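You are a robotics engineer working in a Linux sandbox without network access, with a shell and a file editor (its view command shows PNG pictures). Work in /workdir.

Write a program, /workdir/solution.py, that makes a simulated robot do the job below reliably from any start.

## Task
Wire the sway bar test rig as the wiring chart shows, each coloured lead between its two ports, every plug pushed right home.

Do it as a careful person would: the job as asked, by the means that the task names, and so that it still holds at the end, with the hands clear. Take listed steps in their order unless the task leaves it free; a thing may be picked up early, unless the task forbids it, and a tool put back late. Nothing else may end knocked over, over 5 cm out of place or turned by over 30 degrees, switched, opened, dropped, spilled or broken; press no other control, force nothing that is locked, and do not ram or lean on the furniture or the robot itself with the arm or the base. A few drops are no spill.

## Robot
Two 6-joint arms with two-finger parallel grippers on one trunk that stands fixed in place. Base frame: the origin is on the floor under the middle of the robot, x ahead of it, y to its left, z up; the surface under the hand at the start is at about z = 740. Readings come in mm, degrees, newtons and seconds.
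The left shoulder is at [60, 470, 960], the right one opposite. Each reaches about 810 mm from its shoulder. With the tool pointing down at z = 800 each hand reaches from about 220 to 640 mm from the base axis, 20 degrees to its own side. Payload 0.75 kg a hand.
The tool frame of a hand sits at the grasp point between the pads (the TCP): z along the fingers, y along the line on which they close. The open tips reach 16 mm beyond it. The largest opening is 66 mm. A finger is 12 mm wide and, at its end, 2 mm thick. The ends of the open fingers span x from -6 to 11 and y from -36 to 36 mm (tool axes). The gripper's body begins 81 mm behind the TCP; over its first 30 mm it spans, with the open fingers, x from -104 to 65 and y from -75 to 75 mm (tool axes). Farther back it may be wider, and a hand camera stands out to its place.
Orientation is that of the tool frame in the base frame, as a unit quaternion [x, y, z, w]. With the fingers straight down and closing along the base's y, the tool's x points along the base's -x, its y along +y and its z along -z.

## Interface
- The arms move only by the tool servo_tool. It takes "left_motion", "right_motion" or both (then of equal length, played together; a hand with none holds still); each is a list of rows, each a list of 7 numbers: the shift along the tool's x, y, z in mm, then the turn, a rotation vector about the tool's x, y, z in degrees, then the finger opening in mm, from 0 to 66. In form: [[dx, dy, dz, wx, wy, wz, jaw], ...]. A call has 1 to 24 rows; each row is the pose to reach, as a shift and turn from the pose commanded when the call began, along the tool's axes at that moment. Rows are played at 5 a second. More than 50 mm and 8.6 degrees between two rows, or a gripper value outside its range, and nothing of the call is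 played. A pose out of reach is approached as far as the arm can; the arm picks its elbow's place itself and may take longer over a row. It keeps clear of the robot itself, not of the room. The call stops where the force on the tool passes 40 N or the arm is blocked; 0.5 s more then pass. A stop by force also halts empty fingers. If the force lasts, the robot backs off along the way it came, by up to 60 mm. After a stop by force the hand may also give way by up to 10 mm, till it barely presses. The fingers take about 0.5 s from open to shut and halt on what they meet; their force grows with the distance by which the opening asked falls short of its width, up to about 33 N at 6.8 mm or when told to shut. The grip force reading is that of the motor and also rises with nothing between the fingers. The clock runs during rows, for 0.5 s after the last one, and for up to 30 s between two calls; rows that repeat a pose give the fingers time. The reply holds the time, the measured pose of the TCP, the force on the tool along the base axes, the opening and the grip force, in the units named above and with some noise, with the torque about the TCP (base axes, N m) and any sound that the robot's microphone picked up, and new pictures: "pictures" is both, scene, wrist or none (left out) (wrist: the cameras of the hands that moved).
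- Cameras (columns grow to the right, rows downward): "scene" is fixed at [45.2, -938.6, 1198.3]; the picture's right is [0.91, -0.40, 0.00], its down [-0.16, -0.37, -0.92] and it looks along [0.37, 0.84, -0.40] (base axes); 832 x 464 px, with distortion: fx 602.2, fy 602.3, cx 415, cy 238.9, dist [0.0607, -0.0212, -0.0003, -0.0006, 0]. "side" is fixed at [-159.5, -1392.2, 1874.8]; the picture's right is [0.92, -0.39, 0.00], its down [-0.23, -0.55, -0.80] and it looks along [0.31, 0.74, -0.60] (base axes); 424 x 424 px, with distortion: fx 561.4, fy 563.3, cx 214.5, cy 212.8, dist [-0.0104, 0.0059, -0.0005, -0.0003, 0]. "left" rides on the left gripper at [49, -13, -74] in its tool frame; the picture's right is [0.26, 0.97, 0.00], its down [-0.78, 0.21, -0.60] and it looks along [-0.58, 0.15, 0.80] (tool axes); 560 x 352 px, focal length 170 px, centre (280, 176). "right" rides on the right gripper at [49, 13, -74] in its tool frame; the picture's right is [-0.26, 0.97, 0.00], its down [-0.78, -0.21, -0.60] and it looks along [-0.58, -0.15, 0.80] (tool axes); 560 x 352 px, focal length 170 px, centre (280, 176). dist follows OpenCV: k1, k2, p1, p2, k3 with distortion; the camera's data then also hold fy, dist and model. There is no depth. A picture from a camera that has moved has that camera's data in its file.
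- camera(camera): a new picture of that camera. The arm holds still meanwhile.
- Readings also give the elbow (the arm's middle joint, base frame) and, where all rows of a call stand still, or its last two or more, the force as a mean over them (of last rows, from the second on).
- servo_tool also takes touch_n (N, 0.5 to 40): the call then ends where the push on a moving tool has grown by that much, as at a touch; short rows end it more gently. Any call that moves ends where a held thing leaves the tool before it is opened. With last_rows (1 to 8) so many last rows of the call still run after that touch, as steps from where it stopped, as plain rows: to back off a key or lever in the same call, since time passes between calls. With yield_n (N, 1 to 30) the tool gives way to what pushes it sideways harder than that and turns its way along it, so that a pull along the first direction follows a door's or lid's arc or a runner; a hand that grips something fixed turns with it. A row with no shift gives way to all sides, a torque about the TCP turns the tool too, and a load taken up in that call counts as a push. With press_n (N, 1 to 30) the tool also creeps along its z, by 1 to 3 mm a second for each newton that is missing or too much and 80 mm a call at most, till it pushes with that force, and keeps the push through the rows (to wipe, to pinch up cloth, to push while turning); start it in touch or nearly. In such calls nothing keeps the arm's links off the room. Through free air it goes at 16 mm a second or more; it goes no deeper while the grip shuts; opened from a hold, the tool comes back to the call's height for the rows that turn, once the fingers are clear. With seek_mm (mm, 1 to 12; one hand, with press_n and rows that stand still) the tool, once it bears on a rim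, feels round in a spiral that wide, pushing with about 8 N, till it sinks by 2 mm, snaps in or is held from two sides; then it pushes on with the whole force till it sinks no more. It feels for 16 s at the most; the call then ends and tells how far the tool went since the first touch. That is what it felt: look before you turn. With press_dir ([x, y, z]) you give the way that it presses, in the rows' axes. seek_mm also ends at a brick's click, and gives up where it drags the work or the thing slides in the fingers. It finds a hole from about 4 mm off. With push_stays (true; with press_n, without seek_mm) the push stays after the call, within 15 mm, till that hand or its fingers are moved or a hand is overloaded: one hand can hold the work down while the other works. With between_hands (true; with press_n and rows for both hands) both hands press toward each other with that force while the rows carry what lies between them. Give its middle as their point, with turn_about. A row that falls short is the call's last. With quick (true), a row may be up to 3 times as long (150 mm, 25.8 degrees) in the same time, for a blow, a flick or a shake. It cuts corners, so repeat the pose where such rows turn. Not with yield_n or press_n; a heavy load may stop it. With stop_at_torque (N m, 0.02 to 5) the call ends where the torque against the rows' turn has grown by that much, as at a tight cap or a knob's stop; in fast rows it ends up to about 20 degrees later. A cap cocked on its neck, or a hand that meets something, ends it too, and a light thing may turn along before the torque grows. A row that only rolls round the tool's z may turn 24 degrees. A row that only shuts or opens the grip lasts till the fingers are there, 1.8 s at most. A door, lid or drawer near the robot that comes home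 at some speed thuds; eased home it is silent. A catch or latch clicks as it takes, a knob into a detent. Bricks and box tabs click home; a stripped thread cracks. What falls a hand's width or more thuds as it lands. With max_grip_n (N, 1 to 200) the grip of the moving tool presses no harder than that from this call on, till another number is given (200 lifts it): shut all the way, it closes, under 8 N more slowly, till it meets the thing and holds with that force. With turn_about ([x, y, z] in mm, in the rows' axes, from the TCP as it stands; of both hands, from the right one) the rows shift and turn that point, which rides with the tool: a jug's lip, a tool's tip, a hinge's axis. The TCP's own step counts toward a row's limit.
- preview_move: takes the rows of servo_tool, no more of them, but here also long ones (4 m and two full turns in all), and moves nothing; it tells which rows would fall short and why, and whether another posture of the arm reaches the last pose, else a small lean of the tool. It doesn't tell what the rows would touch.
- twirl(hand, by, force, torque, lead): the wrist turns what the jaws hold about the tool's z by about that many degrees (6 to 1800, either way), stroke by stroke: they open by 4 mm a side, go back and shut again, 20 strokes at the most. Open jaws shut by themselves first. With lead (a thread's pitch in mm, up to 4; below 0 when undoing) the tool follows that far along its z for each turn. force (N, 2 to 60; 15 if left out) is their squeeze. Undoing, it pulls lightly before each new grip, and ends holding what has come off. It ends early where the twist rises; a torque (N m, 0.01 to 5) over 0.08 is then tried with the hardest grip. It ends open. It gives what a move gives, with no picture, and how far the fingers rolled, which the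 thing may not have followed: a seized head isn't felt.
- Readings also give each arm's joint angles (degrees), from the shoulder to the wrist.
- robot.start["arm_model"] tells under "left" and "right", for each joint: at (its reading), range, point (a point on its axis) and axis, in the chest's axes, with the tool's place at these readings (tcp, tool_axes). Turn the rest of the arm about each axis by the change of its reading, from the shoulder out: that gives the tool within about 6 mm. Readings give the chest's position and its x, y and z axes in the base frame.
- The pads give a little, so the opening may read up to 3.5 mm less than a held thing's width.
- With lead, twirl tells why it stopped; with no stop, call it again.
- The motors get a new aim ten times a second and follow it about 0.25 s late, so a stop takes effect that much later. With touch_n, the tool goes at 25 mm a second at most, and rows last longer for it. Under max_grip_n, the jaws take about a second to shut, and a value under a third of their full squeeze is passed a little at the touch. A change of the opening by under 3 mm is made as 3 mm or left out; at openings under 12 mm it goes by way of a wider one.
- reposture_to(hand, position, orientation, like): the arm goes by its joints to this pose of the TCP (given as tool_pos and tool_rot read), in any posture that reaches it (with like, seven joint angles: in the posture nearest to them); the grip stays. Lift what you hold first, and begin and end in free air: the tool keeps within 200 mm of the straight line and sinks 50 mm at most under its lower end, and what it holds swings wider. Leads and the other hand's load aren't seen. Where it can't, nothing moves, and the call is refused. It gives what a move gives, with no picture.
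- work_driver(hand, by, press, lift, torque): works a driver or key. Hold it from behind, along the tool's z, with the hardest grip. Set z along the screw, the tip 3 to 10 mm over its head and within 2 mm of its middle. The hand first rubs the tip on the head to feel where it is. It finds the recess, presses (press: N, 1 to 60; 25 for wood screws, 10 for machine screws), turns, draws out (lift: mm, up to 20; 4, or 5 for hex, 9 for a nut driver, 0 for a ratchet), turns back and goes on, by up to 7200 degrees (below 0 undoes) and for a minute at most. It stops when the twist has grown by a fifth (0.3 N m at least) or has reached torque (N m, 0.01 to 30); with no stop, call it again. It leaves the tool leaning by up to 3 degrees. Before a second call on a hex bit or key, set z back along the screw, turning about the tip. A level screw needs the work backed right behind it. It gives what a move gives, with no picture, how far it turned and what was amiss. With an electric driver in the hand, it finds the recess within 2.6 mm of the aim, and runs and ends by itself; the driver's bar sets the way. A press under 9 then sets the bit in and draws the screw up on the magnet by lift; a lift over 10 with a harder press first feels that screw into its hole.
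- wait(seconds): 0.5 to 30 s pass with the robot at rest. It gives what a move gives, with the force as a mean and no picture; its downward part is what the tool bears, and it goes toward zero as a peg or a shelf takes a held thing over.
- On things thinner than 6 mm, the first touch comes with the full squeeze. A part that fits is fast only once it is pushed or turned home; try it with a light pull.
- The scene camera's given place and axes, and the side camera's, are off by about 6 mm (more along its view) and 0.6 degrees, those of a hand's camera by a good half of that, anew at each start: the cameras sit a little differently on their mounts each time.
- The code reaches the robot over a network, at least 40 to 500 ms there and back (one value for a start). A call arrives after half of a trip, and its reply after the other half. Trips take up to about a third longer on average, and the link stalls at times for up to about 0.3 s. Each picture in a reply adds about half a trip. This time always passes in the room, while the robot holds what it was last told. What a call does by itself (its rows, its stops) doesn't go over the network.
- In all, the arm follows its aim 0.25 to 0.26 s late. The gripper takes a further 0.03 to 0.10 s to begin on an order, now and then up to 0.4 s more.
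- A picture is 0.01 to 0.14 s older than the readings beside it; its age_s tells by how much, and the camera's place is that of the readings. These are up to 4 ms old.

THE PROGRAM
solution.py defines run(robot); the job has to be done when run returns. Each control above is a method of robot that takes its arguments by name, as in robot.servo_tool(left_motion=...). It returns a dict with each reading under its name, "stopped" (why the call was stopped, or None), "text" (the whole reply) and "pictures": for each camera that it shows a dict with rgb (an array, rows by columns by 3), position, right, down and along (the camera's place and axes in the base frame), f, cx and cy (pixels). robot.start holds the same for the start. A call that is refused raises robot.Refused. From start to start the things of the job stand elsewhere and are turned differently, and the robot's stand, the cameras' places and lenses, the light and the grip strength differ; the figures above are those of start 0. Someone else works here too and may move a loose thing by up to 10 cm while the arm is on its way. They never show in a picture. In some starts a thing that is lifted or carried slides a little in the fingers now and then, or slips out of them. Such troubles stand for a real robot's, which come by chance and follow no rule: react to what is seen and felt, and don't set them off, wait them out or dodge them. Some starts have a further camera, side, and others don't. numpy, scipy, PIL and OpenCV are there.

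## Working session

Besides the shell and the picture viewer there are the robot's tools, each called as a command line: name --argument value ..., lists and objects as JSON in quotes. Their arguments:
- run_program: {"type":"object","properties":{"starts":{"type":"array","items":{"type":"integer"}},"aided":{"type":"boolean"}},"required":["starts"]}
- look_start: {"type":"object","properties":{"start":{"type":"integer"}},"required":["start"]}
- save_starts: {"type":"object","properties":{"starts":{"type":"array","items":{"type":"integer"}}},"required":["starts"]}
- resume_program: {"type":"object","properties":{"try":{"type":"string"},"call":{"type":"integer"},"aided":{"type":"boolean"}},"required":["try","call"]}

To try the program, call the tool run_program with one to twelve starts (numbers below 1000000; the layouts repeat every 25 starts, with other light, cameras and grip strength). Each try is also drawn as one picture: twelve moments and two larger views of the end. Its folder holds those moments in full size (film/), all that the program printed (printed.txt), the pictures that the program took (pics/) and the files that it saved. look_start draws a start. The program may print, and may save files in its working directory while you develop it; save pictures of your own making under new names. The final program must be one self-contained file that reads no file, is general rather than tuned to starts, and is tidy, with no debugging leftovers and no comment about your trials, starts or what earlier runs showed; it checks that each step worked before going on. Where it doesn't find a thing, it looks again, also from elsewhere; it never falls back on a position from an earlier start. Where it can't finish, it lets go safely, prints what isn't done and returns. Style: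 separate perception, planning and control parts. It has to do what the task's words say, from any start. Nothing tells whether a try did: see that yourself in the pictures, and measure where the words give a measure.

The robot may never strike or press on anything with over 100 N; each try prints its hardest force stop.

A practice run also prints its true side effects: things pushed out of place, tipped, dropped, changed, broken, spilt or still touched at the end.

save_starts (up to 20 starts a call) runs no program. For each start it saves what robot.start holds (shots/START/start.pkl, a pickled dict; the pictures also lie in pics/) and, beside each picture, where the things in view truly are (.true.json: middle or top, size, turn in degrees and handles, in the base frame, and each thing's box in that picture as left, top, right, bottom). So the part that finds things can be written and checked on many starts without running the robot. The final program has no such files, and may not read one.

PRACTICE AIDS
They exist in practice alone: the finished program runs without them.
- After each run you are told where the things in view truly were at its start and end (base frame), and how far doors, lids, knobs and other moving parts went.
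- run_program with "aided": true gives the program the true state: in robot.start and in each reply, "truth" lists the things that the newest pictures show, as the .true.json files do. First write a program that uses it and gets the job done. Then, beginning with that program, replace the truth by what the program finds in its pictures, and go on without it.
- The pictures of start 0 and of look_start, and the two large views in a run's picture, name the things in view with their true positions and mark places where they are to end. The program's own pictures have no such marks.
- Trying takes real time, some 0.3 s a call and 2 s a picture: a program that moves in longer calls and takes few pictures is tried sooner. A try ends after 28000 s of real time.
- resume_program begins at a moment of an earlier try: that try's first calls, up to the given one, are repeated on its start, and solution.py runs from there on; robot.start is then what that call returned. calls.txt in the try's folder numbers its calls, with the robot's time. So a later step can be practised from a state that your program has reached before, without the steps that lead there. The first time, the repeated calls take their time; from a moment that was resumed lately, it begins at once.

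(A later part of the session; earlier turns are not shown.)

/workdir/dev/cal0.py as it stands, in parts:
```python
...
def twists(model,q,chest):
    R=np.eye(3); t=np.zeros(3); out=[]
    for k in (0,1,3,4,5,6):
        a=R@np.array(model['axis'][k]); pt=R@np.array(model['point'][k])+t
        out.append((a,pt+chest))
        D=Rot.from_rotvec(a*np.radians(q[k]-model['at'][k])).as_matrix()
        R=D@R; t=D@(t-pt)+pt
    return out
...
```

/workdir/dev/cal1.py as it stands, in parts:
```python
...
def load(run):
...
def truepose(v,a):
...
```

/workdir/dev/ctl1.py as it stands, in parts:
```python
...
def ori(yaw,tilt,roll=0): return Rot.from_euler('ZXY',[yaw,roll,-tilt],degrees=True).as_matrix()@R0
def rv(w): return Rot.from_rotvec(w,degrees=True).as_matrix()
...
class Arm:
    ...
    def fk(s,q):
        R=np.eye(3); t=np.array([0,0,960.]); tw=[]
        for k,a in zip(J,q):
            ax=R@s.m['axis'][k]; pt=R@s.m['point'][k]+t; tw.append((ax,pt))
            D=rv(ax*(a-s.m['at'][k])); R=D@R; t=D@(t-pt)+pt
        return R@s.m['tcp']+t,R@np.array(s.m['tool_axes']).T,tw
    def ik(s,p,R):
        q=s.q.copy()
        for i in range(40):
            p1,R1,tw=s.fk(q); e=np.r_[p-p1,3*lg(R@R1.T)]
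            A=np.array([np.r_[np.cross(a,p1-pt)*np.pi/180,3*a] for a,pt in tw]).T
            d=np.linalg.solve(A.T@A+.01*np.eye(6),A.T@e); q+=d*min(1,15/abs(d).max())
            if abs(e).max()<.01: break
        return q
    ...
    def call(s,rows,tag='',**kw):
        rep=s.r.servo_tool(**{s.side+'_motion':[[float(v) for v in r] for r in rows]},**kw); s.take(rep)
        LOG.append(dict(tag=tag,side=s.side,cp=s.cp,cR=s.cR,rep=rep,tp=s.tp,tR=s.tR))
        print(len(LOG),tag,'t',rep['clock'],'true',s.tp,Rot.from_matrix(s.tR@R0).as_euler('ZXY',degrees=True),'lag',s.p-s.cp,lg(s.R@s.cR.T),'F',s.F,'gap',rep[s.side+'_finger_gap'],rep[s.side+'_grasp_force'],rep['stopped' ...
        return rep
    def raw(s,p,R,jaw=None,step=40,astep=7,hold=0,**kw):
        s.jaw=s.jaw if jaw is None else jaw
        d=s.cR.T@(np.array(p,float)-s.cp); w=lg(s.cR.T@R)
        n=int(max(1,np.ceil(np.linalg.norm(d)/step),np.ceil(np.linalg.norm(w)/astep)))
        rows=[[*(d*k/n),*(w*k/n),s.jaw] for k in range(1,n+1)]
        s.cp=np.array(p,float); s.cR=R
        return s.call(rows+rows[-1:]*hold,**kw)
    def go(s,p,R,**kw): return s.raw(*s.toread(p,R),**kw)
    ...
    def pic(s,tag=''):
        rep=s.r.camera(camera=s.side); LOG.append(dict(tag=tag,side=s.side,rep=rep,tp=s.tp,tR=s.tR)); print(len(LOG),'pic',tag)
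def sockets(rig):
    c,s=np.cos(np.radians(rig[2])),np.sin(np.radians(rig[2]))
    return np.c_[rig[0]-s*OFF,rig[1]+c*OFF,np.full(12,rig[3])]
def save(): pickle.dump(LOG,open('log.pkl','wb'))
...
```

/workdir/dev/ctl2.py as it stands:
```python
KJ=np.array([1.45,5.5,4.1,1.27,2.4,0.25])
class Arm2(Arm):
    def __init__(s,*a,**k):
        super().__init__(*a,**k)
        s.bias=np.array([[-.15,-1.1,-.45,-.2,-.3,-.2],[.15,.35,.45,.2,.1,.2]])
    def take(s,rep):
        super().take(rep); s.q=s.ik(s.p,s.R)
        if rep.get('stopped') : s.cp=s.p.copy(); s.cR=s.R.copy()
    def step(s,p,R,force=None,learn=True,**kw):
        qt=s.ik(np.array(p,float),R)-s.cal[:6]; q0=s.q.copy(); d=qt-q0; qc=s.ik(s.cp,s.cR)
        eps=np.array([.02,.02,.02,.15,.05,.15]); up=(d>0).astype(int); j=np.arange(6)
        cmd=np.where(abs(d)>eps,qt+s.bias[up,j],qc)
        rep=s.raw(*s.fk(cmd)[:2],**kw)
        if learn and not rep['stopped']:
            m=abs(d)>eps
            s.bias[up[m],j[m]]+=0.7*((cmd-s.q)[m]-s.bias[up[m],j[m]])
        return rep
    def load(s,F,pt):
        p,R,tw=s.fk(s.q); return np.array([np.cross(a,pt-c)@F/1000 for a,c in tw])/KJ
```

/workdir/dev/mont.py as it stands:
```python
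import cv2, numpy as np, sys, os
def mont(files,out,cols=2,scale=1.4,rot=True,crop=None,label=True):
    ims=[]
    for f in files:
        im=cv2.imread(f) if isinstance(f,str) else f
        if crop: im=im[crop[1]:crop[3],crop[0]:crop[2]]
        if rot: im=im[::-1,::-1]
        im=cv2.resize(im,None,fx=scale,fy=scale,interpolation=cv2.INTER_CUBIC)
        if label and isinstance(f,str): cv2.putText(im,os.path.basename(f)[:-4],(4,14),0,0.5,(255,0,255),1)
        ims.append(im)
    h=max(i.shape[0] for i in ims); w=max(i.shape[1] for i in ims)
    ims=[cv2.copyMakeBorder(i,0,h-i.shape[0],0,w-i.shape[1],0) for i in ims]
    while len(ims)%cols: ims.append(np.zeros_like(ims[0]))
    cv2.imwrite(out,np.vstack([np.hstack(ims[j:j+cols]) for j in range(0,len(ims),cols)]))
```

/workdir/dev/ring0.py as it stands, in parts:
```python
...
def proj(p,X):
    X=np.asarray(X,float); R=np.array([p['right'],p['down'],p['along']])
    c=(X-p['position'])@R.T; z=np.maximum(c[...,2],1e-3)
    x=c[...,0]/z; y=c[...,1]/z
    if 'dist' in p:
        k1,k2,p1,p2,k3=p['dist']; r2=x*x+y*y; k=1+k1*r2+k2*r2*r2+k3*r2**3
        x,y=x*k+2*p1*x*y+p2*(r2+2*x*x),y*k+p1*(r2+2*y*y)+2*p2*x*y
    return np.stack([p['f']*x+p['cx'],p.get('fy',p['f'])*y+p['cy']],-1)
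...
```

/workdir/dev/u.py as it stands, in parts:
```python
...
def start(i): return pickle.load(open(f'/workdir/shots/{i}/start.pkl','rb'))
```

View /workdir/pics/a.png

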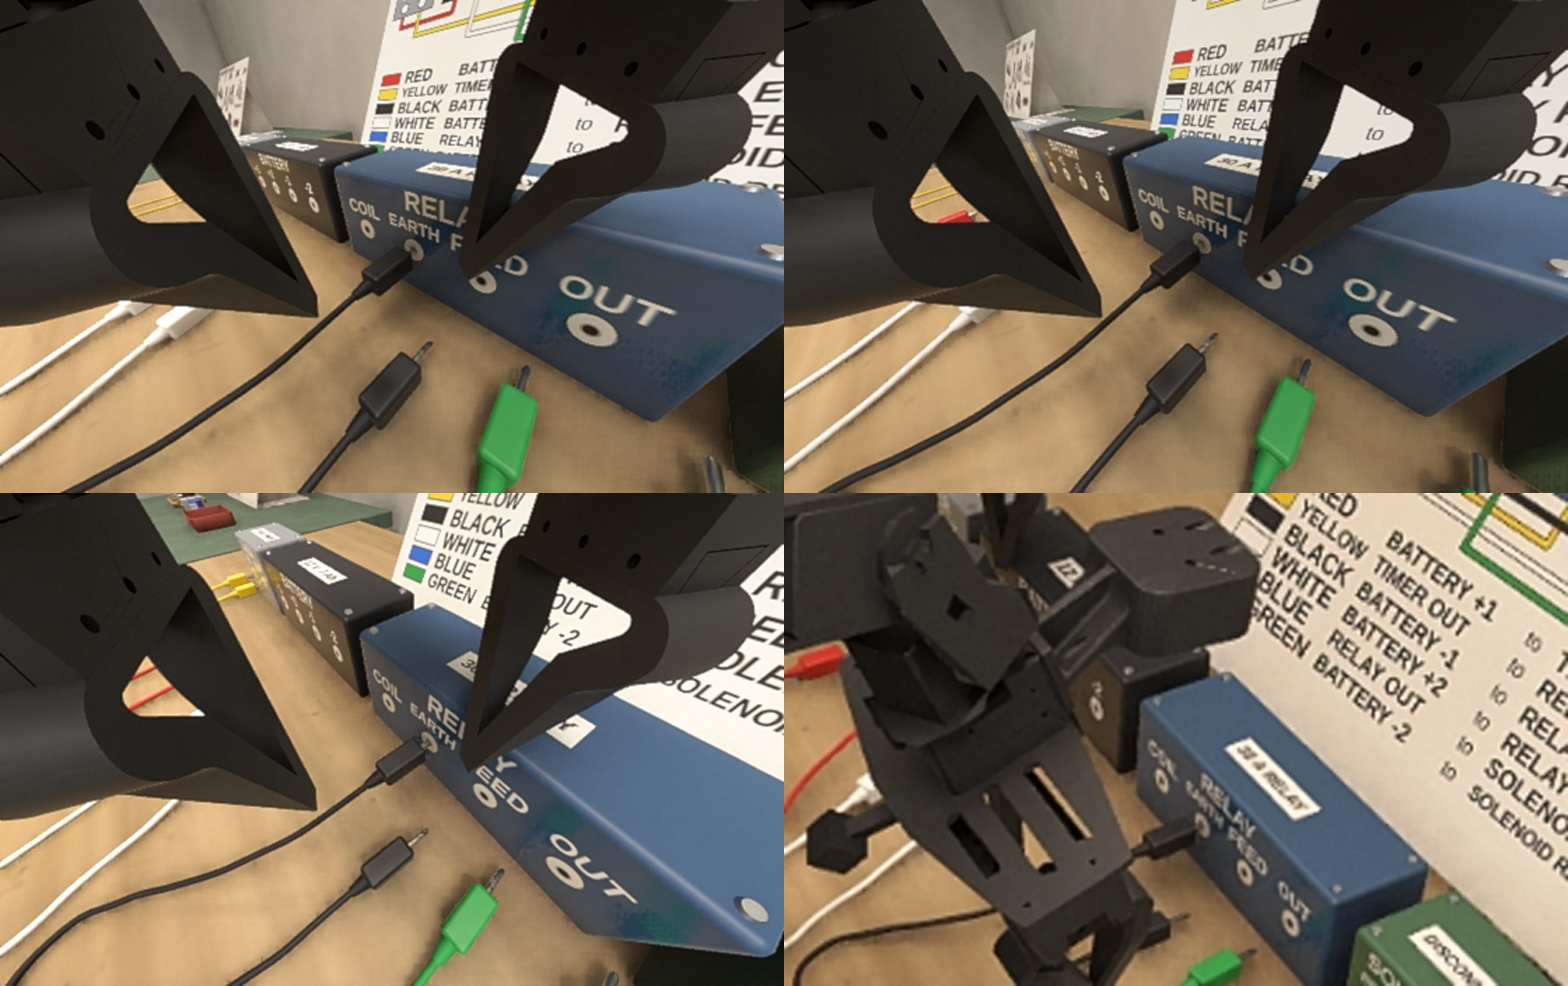

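```bash
cd /workdir/dev; cat > ov0.py <<'E'
from cal1 import *
from mont import mont
CAL=dict(left=[1.58, 0.2, -0.18, -3.12, -0.92, 5.26, -0.01, 0.11, 0.03, -1.57, 0.62, 2.99],right=[-0.1, 0.0, 0.27, -0.83, 0.61, -2.14, -0.18, -0.47, 0.01, 0.31, 0.55, -3.03]);RIG=[537.83, -102.66, -0.44, 775.12]
def view(rep,s,st):
    v=dict(p=rep['pictures'][s],tw=twists(st['arm_model'][s],rep[s+'_joint angles'],np.array([0,0,960.])),tp=np.array(rep[s+'_tool_pos']),tR=Rot.from_quat(rep[s+'_tool_rot']).as_matrix())
    return truepose(v,np.r_[CAL[s],np.zeros(8)])[0]
def top(p,c,yaw,z=None,s=0.15,L=55,W=18,vert=False):
    u=np.array([np.cos(np.radians(yaw)),np.sin(np.radians(yaw)),0]); v=np.array([-u[1],u[0],0]) if not vert else np.array([0,0,1.])
    A,B=np.meshgrid(np.arange(-L,L*.7,s),np.arange(W,-W,-s)); X=np.array(c)+A[...,None]*u+B[...,None]*v
    uv=proj(p,X).astype(np.float32); im=cv2.remap(p['rgb'],uv[...,0],uv[...,1],cv2.INTER_CUBIC)[:,:,::-1].copy()
    for a in range(-50,40,10): cv2.line(im,(int((a+L)/s),0),(int((a+L)/s),15 if a else 40),(255,0,255),1)
    for b in (-7,0,7): cv2.line(im,(0,int((W-b)/s)),(20,int((W-b)/s)),(255,0,255),1)
    return im
if __name__=='__main__':
    st=start(1); log=pickle.load(open('/workdir/runs/007_start1/log.pkl','rb'))
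    es=[e for e in log if e['side']=='right' and e['rep'].get('pictures')][-3:]
    ims=[]
    for e in es:
        p=view(e['rep'],'right',st); print(p['position'])
        ims+= [top(p,[483,-221,747],1),top(p,[520.5,-185,775],0)]
    ims+=[top(p,[483,-221,754],1),top(p,[520.5,-185,782],0)]
    mont(ims,'/workdir/pics/a.png',cols=2,scale=1,rot=False)
E
python3 ov0.py
```

```text
[ 447.2  -269.56  861.57]
[ 451.41 -269.29  868.68]
[ 469.12 -251.96  895.26]
```

View /workdir/pics/a.png

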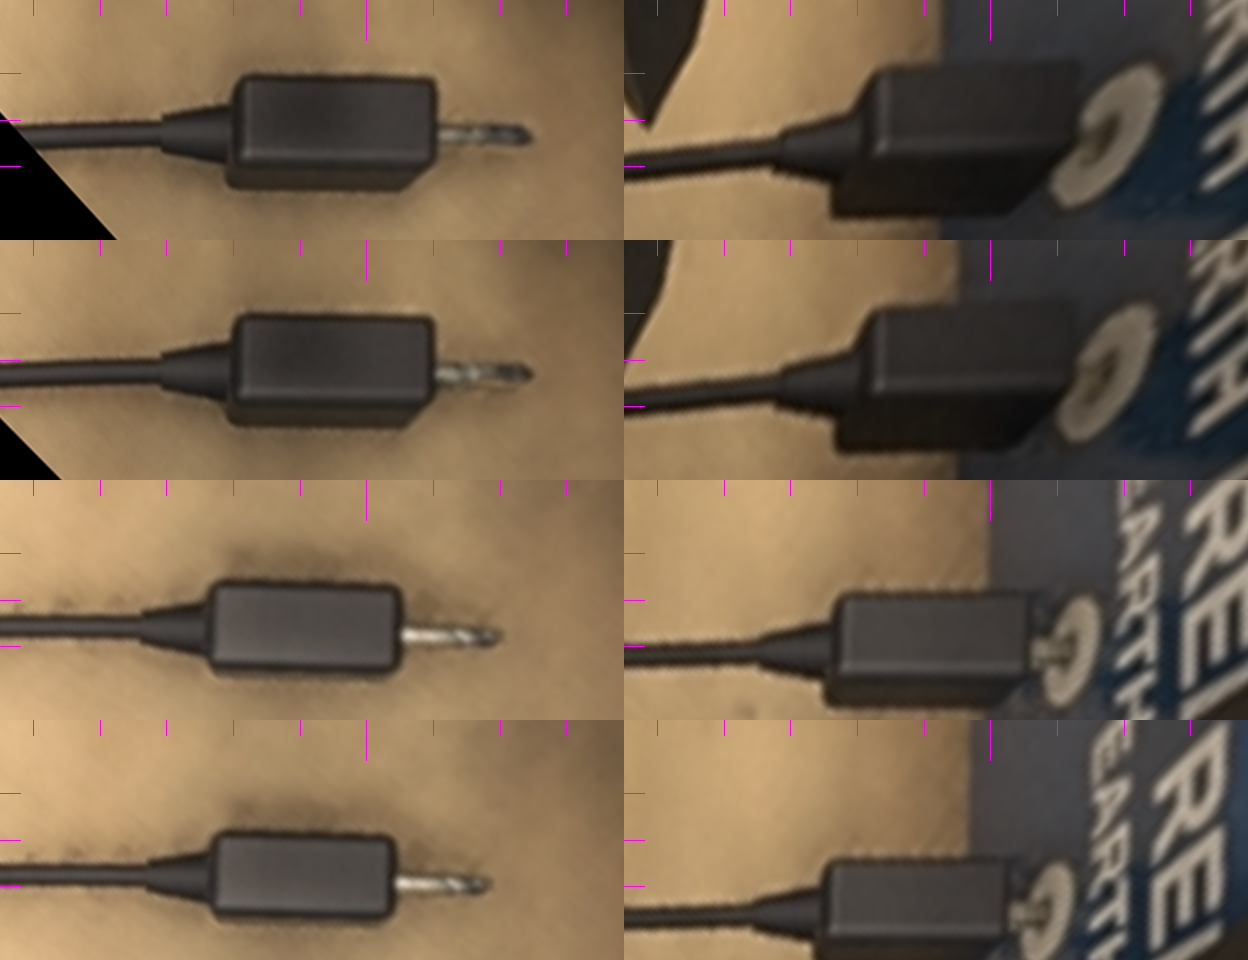

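```bash
cd /workdir; cat dev/ctl1.py dev/ctl2.py > solution.py; cat >> solution.py <<'E'
CAL=dict(left=[1.58, 0.2, -0.18, -3.12, -0.92, 5.26, -0.01, 0.11, 0.03, -1.57, 0.62, 2.99],right=[-0.1, 0.0, 0.27, -0.83, 0.61, -2.14, -0.18, -0.47, 0.01, 0.31, 0.55, -3.03]);RIG=[537.83, -102.66, -0.44, 775.12]
def one(robot,R,c,yaw,k,roll):
    u=np.array([np.cos(np.radians(yaw)),np.sin(np.radians(yaw)),0]); c=np.array(c,float)
    g=c-4*u; O=ori(yaw,20)
    tcp=g-O@[0,0,10]; tcp[2]=758
    R.go(tcp+[0,0,50],O,jaw=32,pictures='wrist',hold=1)
    for h in (12,4,0,0): R.step(tcp+[0,0,h],O,tag='down%d'%h)
    R.pic('down')
    R.raw(R.cp,R.cR,jaw=0,hold=3,pictures='wrist',tag='shut')
    tip=c+27.5*u; tip=R.tR.T@(tip-R.tp); tip[1]=0; ax=R.tR.T@u; print('tip',tip,'ax',ax)
    R.raw(R.cp+[-20,0,35],R.cR,pictures='wrist',tag='lift',hold=1)
    S=sockets(RIG)[k]; O=ori(RIG[2],np.degrees(np.arctan2(ax[2],-ax[0])),roll); n=np.array([1,0,0.])
    R.go(S-O@tip-25*n,O)
    T=S+[0,-1,1]-O@tip
    R.step(T-16*n,O,learn=False)
    for d in (10,6,3,1): R.step(T-d*n,O,tag='app')
    def push(F,off=(0,0,0),w=(0,0,0),**kw):
        e=R.tp+R.tR@tip-S; O2=rv(w)@O
        qc=R.ik(S+e+off+np.sign(F)*n-O2@tip,O2)-R.cal[:6]+R.load(F*n,S)
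        R.raw(*R.fk(qc)[:2],tag='push%d'%F,step=8,hold=2,**kw);  print('   PUSH tip-S',R.tp+R.tR@tip-S,R.rep.get('right_mean force'))
    for F in (2,5,8,10,12,14,16,18,20): push(F)
    for off in ((0,10,0),(0,-10,0),(0,0,4),(0,0,-4)): push(20,off)
    for w in ((0,5,0),(0,-5,0),(0,0,5),(0,0,-5),(8,0,0),(-8,0,0)): push(20,w=w)
    for F in (24,28,31,34,37): push(F,pictures='wrist')
    R.raw(R.p,R.R,tag='relax',step=12)
    R.raw(R.cp,R.cR,jaw=20,hold=2,pictures='wrist')
    R.raw(R.cp,R.cR,jaw=0,hold=2)
    rep=R.call([[0,0,0,0,0,0,0]]*12,press_n=30,press_dir=(R.R.T@n).tolist(),tag='press'); print(rep['text'][-400:]); print('   PUSH tip-S',R.tp+R.tR@tip-S)
    R.raw(R.cp,R.cR,jaw=20,hold=2,pictures='wrist')
    save()
def run(robot):
    L=Arm2(robot,'left'); R=Arm2(robot,'right')
    L.go([330,350,980],ori(0,20))
    one(robot,R,[485,-166,747.],-3,7,0)
E
```

```text
(no output)
```

run_program --starts '[1]' --aided true

```text
start 1: the program ran to its end; ended at 68 s after 44 calls; force stops 1, the hardest at 44 N; side effects: none; picture: runs/008_start1/film.png
truly, at the start (base frame, mm): red test lead middle [291.0, 69.0, 743.0]; red plug middle [420.0, 103.0, 747.0], turned -87.0 degrees; red plug middle [422.0, 47.0, 747.0], turned -87.0 degrees; yellow test lead middle [395.0, 266.0, 743.0]; yellow plug middle [525.0, 293.0, 747.0], turned -90.0 degrees; yellow plug middle [525.0, 237.0, 747.0], turned -90.0 degrees; black test lead middle [354.0, -187.0, 743.0]; black plug middle [485.0, -165.0, 747.0], turned -93.0 degrees; black plug middle [483.0, -221.0, 747.0], turned -93.0 degrees; white test lead middle [292.0, -100.0, 743.0]; white plug middle [404.0, -29.0, 747.0], turned -70.0 degrees; white plug middle [423.0, -81.0, 747.0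], turned -70.0 degrees; blue test lead middle [308.0, -380.0, 743.0]; blue plug middle [440.0, -385.0, 747.0], turned -104.0 degrees; blue plug middle [426.0, -439.0, 747.0], turned -104.0 degrees; green test lead middle [377.0, -309.0, 743.0]
truly, at the end (base frame, mm): red test lead middle [291.0, 69.0, 743.0]; red plug middle [420.0, 103.0, 747.0], turned -87.0 degrees; red plug middle [422.0, 47.0, 747.0], turned -87.0 degrees; yellow test lead middle [395.0, 266.0, 743.0]; yellow plug middle [525.0, 293.0, 747.0], turned -90.0 degrees; yellow plug middle [525.0, 237.0, 747.0], turned -90.0 degrees; black test lead middle [366.0, -182.0, 742.0]; black plug middle [498.0, -192.0, 752.0], turned -110.0 degrees; black plug middle [483.0, -221.0, 747.0], turned -88.0 degrees; white test lead middle [292.0, -100.0, 743.0]; white plug middle [404.0, -29.0, 747.0], turned -70.0 degrees; white plug middle [423.0, -81.0, 747.0], turned -70.0 degrees; blue test lead middle [308.0, -380.0, 743.0]; blue plug middle [440.0, -385.0, 747.0], turned -104.0 degrees; blue plug middle [426.0, -439.0, 747.0], turned -104.0 degrees; green test lead middle [377.0, -309.0, 743.0]
.   -9.4 -11.6] [-25.4, -6.94, 1.14]
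35 push24 t 51.0 true [ 518.6 -194.7  771.3] [ -0.2  -0.7 -20.2] lag [-34.8  34.  -20.4] [-1.5  3.4  3.5] F [-18.5   1.1   3.6] gap 13.0 30.0 
   PUSH tip-S [ 14.5  -7.3 -14.8] [-18.63, 1.61, 3.7]
36 push28 t 52.9 true [ 518.5 -194.7  771.5] [ -0.5  -0.2 -19.8] lag [-44.7  36.7 -20.5] [-1.5  4.3  4.2] F [-31.5  -5.1   0.7] gap 13.0 30.4 
   PUSH tip-S [ 14.3  -7.3 -14.9] [-30.36, -5.37, 0.21]
37 push31 t 54.5 true [ 518.7 -194.6  771.5] [ -0.5  -0.2 -19.7] lag [-48.8  40.9 -22.9] [-1.7  4.9  4.7] F [-34.3  -4.5   0.4] gap 13.0 29.7 
   PUSH tip-S [ 14.5  -7.3 -14.9] [-33.9, -4.76, -0.56]
38 push34 t 56.0 true [ 518.9 -194.9  771.4] [ -0.7  -0.2 -19.6] lag [-53.1  45.  -25.2] [-1.7  5.5  4.9] F [-34.   -2.1  -1.1] gap 13.0 30.3 
   PUSH tip-S [ 14.6  -7.6 -15.1] [-34.03, -3.32, -0.53]
39 push37 t 57.6 true [ 519.1 -195.   771.6] [ -0.6  -0.2 -19.6] lag [-57.4  49.7 -27.2] [-1.9  5.9  5.5] F [-38.9  -5.3  -3.5] gap 13.0 30.9 
   PUSH tip-S [ 14.8  -7.7 -14.9] [-38.28, -5.32, -2.3]
40 relax t 60.1 true [ 519.4 -194.2  772.1] [ -0.6  -0.4 -19.6] lag [0.3 0.8 0.5] [-0.2  0.  -0. ] F [-2.5  0.9  5.4] gap 12.8 30.3 
41  t 61.7 true [ 519.3 -194.1  772.1] [ -0.5  -0.3 -19.6] lag [0.2 0.9 0.5] [-0.1  0.   0.1] F [-0.6 -0.6  1.3] gap 19.8 0.2 
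42  t 63.5 true [ 519.3 -194.   771.9] [ -0.5  -0.3 -19.6] lag [0.2 0.9 0.3] [-0.1  0.   0.1] F [-0.9 -1.1  0.2] gap 0.0 24.0 
43 press t 65.7 true [ 528.  -184.6  766.8] [  0.1  -1.3 -17.2] lag [0. 0. 0.] [0. 0. 0.] F [ 2.9  2.6 -0.8] gap 0.0 0.0 stopped in row 7 (right hand): the force on the tool passed its limit at 44 N (the readings are from after the stop); the commanded pose is now the measured one stops so far: 1, the hardest at 44 N stopped in row 7 (right hand): the force on the tool passed its limit at 44 N (the readings are from after the stop); the commanded pose is now the measured one
: [268.1, -321.9, 1128.9]
right joints allow a turn about the tool's z of: [120.0, -220.0]
chest position: [0.1, 0.2, 960.1]
chest axes: [[1.0, 0.0001, 0.0], [-0.0001, 1.0, -0.0001], [0.0, 0.0001, 1.0]]
stops so far: 1, the hardest at 44 N
stopped in row 7 (right hand): the force on the tool passed its limit at 44 N (the readings are from after the stop); the commanded pose is now the measured one
   PUSH tip-S [ 23.3   2.9 -21. ]
44  t 67.3 true [ 528.  -185.1  766.7] [  0.3  -1.3 -17.1] lag [ 0.  -0.5 -0.1] [-0.   0.1  0.1] F [ 1.8  0.6 -0.4] gap 20.0 0.0  stops so far: 1, the hardest at 44 N
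```

```bash
cd /workdir/runs/008_start1; grep -A1 -E " push" printed.txt | grep -v '^--' | paste - - | sed -E 's/ t [0-9.]+ true \[[^]]*\]//; s/lag.*gap [0-9.]+ [0-9.]+//' | cut -c1-200
```

```text
16 push2 [ -0.7  -0.3 -19.9]  	   PUSH tip-S [ 0.5 -5.2  0.6] [-1.7, -0.88, 0.23]
17 push5 [ -0.5  -0.2 -19.9]  	   PUSH tip-S [ 2.1 -5.9  1.3] [-7.05, -2.45, -0.44]
18 push8 [ -0.5  -0.3 -19.7]  	   PUSH tip-S [ 2.2 -6.1  1.4] [-10.39, -1.86, -0.38]
19 push10 [ -0.4  -0.2 -19.6]  	   PUSH tip-S [ 2.2 -6.1  1.4] [-11.72, -2.19, 0.65]
20 push12 [ -0.5  -0.1 -19.6]  	   PUSH tip-S [ 2.2 -6.   1.4] [-15.76, -3.27, 0.01]
21 push14 [ -1.   -0.  -19.6]  	   PUSH tip-S [ 2.3 -6.1  1.4] [-16.05, -1.75, -0.79]
22 push16 [ -0.9  -0.  -19.6]  	   PUSH tip-S [ 2.3 -6.   1.4] [-19.88, -3.77, 1.66]
23 push18 [ -0.7  -0.1 -19.6]  	   PUSH tip-S [ 2.4 -6.   1.4] [-21.72, -4.57, 1.58]
24 push20 [ -0.9  -0.  -19.6]  	   PUSH tip-S [ 2.4 -6.   1.4] [-23.34, -3.23, 0.44]
25 push20 [ -2.1  -0.3 -19.2]  	   PUSH tip-S [ 2.9 -5.6  1.2] [-31.54, -9.46, 4.07]
26 push20 [  0.2   0.3 -20. ]  	   PUSH tip-S [ 3.  -4.6 -0.7] [-15.66, 3.8, 2.58]
27 push20 [ -0.3  -0.1 -19.7]  	   PUSH tip-S [ 2.9 -5.2  0.9] [-21.3, -2.18, -4.16]
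28 push20 [ -1.3   0.2 -19.7]  	   PUSH tip-S [ 3.2 -5.2  0.6] [-25.71, -4.39, 4.11]
29 push20 [ -0.5  -0.3 -14.9]  	   PUSH tip-S [ 3.  -5.1  1. ] [-22.08, -3.81, -2.08]
30 push20 [ -0.9  -0.1 -24.6]  	   PUSH tip-S [ 6.2 -5.  -6.8] [-15.86, 2.67, -0.58]
31 push20 [  4.9  -0.3 -19.5]  	   PUSH tip-S [ 5.4 -4.3 -6.8] [-21.58, -3.59, -2.86]
32 push20 [ -6.3   0.5 -19.7]  	   PUSH tip-S [ 5.7 -5.2 -6.7] [-24.18, -3.86, -1.02]
33 push20 [  0.3   7.1 -20.1]  	   PUSH tip-S [  8.9  -2.9 -12.4] [-10.16, 4.03, -1.8]
34 push20 [ -2.2  -7.3 -19.6]  	   PUSH tip-S [ 11.   -9.4 -11.6] [-25.4, -6.94, 1.14]
35 push24 [ -0.2  -0.7 -20.2]  	   PUSH tip-S [ 14.5  -7.3 -14.8] [-18.63, 1.61, 3.7]
36 push28 [ -0.5  -0.2 -19.8]  	   PUSH tip-S [ 14.3  -7.3 -14.9] [-30.36, -5.37, 0.21]
37 push31 [ -0.5  -0.2 -19.7]  	   PUSH tip-S [ 14.5  -7.3 -14.9] [-33.9, -4.76, -0.56]
38 push34 [ -0.7  -0.2 -19.6]  	   PUSH tip-S [ 14.6  -7.6 -15.1] [-34.03, -3.32, -0.53]
39 push37 [ -0.6  -0.2 -19.6]  	   PUSH tip-S [ 14.8  -7.7 -14.9] [-38.28, -5.32, -2.3]
```

```bash
cd /workdir; python3 - <<'E'
s=open('solution.py').read()
s=s.replace("    def push(F,","""    for d in (1,3,5):
        x0=R.tp[0]; R.step(T+d*n,O,tag='creep',learn=False); e=R.tp+R.tR@tip-S; print('   CREEP',e)
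        if d-e[0]>1.2: break
    def push(F,""")
s=s.replace("for F in (2,5,8,10,12,14,16,18,20): push(F)","for F in (5,8,10,12,14,16,18,20): push(F)\n    if (R.tp+R.tR@tip-S)[0]<7: return")
open('solution.py','w').write(s)
E
```

```text
(no output)
```

run_program --starts '[1]' --aided true

```text
start 1: the program ran to its end; ended at 67 s after 46 calls; force stops 2, the hardest at 44 N; side effects: none; picture: runs/009_start1/film.png
truly, at the start (base frame, mm): red test lead middle [291.0, 69.0, 743.0]; red plug middle [420.0, 103.0, 747.0], turned -87.0 degrees; red plug middle [422.0, 47.0, 747.0], turned -87.0 degrees; yellow test lead middle [395.0, 266.0, 743.0]; yellow plug middle [525.0, 293.0, 747.0], turned -90.0 degrees; yellow plug middle [525.0, 237.0, 747.0], turned -90.0 degrees; black test lead middle [354.0, -187.0, 743.0]; black plug middle [485.0, -165.0, 747.0], turned -93.0 degrees; black plug middle [483.0, -221.0, 747.0], turned -93.0 degrees; white test lead middle [292.0, -100.0, 743.0]; white plug middle [404.0, -29.0, 747.0], turned -70.0 degrees; white plug middle [423.0, -81.0, 747.0], turned -70.0 degrees; blue test lead middle [308.0, -380.0, 743.0]; blue plug middle [440.0, -385.0, 747.0], turned -104.0 degrees; blue plug middle [426.0, -439.0, 747.0], turned -104.0 degrees; green test lead middle [377.0, -309.0, 743.0]
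truly, at the end (base frame, mm): red test lead middle [291.0, 69.0, 743.0]; red plug middle [420.0, 103.0, 747.0], turned -87.0 degrees; red plug middle [422.0, 47.0, 747.0], turned -87.0 degrees; yellow test lead middle [395.0, 266.0, 743.0]; yellow plug middle [525.0, 293.0, 747.0], turned -90.0 degrees; yellow plug middle [525.0, 237.0, 747.0], turned -90.0 degrees; black test lead middle [382.0, -183.0, 750.0]; black plug middle [528.0, -185.0, 776.0], turned -90.0 degrees; black plug middle [484.0, -221.0, 747.0], turned -87.0 degrees; white test lead middle [292.0, -100.0, 743.0]; white plug middle [404.0, -29.0, 747.0], turned -70.0 degrees; white plug middle [423.0, -81.0, 747.0], turned -70.0 degrees; blue test lead middle [308.0, -380.0, 743.0]; blue plug middle [440.0, -385.0, 747.0], turned -104.0 degrees; blue plug middle [426.0, -439.0, 747.0], turned -104.0 degrees; green test lead middle [377.0, -309.0, 743.0]
89]
39 push31 t 55.8 true [ 525.7 -188.7  784.9] [  0.1  -1.1 -19.8] lag [-49.8  42.4 -23.7] [-2.1  5.4  4.4] F [-36.1  -6.8   4.9] gap 13.0 29.5 
   PUSH tip-S [23.1 -1.2 -1.6] [-34.79, -6.63, 6.16]
40 push34 t 57.4 true [ 525.8 -188.8  784.9] [  0.2  -1.  -19.8] lag [-54.3  46.7 -26.1] [-2.1  5.9  4.8] F [-38.5  -5.1   5.6] gap 13.0 29.8 
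   PUSH tip-S [23.2 -1.3 -1.6] [-37.32, -5.57, 5.3]
41 push37 t 58.7 true [ 525.4 -188.2  785.4] [  0.2  -1.  -19.6] lag [0. 0. 0.] [0. 0. 0.] F [-4.8 -1.9  3.4] gap 12.8 30.3 stopped in row 2 (right hand): the force on the tool passed its limit at 41 N (the readings are from after the stop); the commanded pose is now the measured one stops so far: 1, the hardest at 41 N stopped in row 2 (right hand): the force on the tool passed its limit at 41 N (the readings are from after the stop); the commanded pose is now the measured one
   PUSH tip-S [22.8 -0.7 -1.2] None
42 relax t 59.9 true [ 525.3 -188.2  785.5] [  0.3  -1.1 -19.6] lag [-0.1  0.   0.1] [-0.  -0.   0.1] F [-2.4 -1.8  0.7] gap 12.8 30.5  stops so far: 1, the hardest at 41 N
43  t 61.4 true [ 525.4 -187.5  785.3] [  0.1  -0.8 -19.6] lag [ 0.   0.7 -0.1] [ 0.2 -0.  -0.1] F [1.2 1.5 0.1] gap 19.8 0.3  stops so far: 1, the hardest at 41 N
44  t 63.1 true [ 525.2 -187.8  785.1] [  0.1  -1.1 -19.7] lag [-0.2  0.4 -0.3] [-0.1 -0.1 -0. ] F [-0.4 -0.5 -0.1] gap 13.0 29.9  stops so far: 1, the hardest at 41 N
45 press t 64.9 true [ 526.3 -187.6  785. ] [ -0.2  -2.5 -17.1] lag [0. 0. 0.] [0. 0. 0.] F [-2.7 -0.9  6.4] gap 13.0 30.3 stopped in row 5 (right hand): the force on the tool passed its limit at 44 N (the readings are from after the stop); the commanded pose is now the measured one stops so far: 2, the hardest at 44 N stopped in row 5 (right hand): the force on the tool passed its limit at 44 N (the readings are from after the stop); the commanded pose is now the measured one
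[262.1, -324.9, 1137.8]
right joints allow a turn about the tool's z of: [120.0, -220.0]
chest position: [-0.2, -0.1, 959.9]
chest axes: [[1.0, 0.0001, 0.0003], [-0.0001, 1.0, 0.0], [-0.0003, 0.0, 1.0]]
stops so far: 2, the hardest at 44 N
stopped in row 5 (right hand): the force on the tool passed its limit at 44 N (the readings are from after the stop); the commanded pose is now the measured one
   PUSH tip-S [23.2 -0.6 -3.1]
46  t 66.5 true [ 526.9 -187.5  784.7] [ -0.2  -2.3 -17.5] lag [ 0.6  0.1 -0.3] [ 0.1 -0.3  0. ] F [ 2.5  1.1 -0.5] gap 20.0 0.1  stops so far: 2, the hardest at 44 N
```

```bash
cd /workdir/runs/009_start1; grep CREEP printed.txt; grep -A1 -E " push" printed.txt | grep -v '^--' | paste - - | sed -E 's/ t [0-9.]+ true \[[^]]*\]//; s/lag.*gap [0-9.]+ [0-9.]+//' | cut -c1-200
```

```text
   CREEP [1.4 0.1 1.3]
   CREEP [ 3.8 -0.2  1.1]
   CREEP [ 4.6 -0.8  0.6]
19 push5 [ -0.3  -0.4 -20.1]  	   PUSH tip-S [ 5.9 -1.4  0.8] [-5.56, -1.36, -2.95]
20 push8 [ -0.1  -0.4 -20.2]  	   PUSH tip-S [ 6.7 -1.4  0.9] [-6.58, -0.97, -4.23]
21 push10 [ -0.1  -0.1 -20.3]  	   PUSH tip-S [ 9.8 -1.5  1. ] [-5.53, 0.58, -5.49]
22 push12 [ -0.2  -0.  -20.2]  	   PUSH tip-S [12.6 -1.3  0.9] [-8.88, -0.29, -6.08]
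23 push14 [ -0.1  -0.1 -20.2]  	   PUSH tip-S [14.7 -1.4  0.7] [-13.16, -2.06, -4.22]
24 push16 [ -0.3   0.1 -20.4]   heard: snap	   PUSH tip-S [18.4 -1.3  0.7] [-9.91, 0.66, -7.23]
25 push18 [ -0.5   0.1 -20.2]  	   PUSH tip-S [18.5 -1.4  0.6] [-18.34, -2.96, -4.54]
26 push20 [ -0.6   0.  -20.1]  	   PUSH tip-S [18.6 -1.4  0.5] [-23.09, -3.28, -2.04]
27 push20 [ -1.   -1.  -19.4]  	   PUSH tip-S [18.9 -1.4 -0.2] [-32.18, -10.97, 4.19]
28 push20 [ -0.1   0.2 -20.3]  	   PUSH tip-S [19.2 -1.4 -0.4] [-16.37, 2.75, 5.48]
29 push20 [ -0.   -0.2 -20.1]  	   PUSH tip-S [18.9 -1.2  0.4] [-18.04, -0.2, -8.8]
30 push20 [ -0.3  -0.1 -20.1]  	   PUSH tip-S [19.3 -1.1 -0. ] [-26.94, -6.81, 4.92]
31 push20 [ -0.1  -0.4 -15. ]  	   PUSH tip-S [19.1 -1.  -1.9] [-23.25, -4.68, -3.92]
32 push20 [ -0.4  -0.4 -24.9]  	   PUSH tip-S [21.4 -1.2  1.1] [-29.92, -6.36, 15.4]
33 push20 [  3.6   0.3 -20.4]  	   PUSH tip-S [21.   0.3  0.1] [-18.19, -0.7, -7.64]
34 push20 [ -3.7  -1.2 -19.8]  	   PUSH tip-S [21.8 -2.7 -0.3] [-24.7, -6.38, -1.64]
35 push20 [  0.3   6.6 -20.1]  	   PUSH tip-S [22.6 -1.  -1.5] [-21.81, -2.72, 8.94]
36 push20 [ -0.7  -7.7 -19.5]  	   PUSH tip-S [22.5 -1.4 -1. ] [-26.05, -6.48, 0.4]
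37 push24 [  0.4  -1.4 -19.9]  	   PUSH tip-S [23.1 -1.  -1.6] [-28.31, -4.08, 11.58]
38 push28 [  0.2  -1.3 -19.9]  	   PUSH tip-S [23.  -1.2 -1.5] [-33.9, -6.67, 9.89]
39 push31 [  0.1  -1.1 -19.8]  	   PUSH tip-S [23.1 -1.2 -1.6] [-34.79, -6.63, 6.16]
40 push34 [  0.2  -1.  -19.8]  	   PUSH tip-S [23.2 -1.3 -1.6] [-37.32, -5.57, 5.3]
41 push37 [  0.2  -1.  -19.6]  stopped in row 2 (right hand): the force on the tool passed its limit at 41 N (the readings are from after the stop); the commanded pose is now the measured one stops so
```

```bash
cd /workdir
cd dev; python3 - <<'E'
import pickle, numpy as np, cv2
from mont import mont
ims=[]
for run in ('003_start0','003_start2'):
    log=pickle.load(open(f'/workdir/runs/{run}/log.pkl','rb'))
    for g in (66,14):
        a=[e['rep']['pictures']['right']['rgb'] for e in log[1:] if e['side']=='right' and e['rep'].get('pictures') and abs(e['rep']['right_finger_gap']-g)<2]
        m=np.mean(a,0); ims.append((255*(m/200)**.6).clip(0,255).astype(np.uint8)[:,:,::-1])
ims=[cv2.resize(i,None,fx=1.4,fy=1.4,interpolation=cv2.INTER_CUBIC) for i in ims[:2]]+[cv2.resize(i[130:287,200:400],None,fx=3.92,fy=3.92,interpolation=cv2.INTER_CUBIC) for i in ims[:2]]
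mont(ims,'/workdir/pics/a.png',scale=1,rot=False)
E
```

```text
(no output)
```

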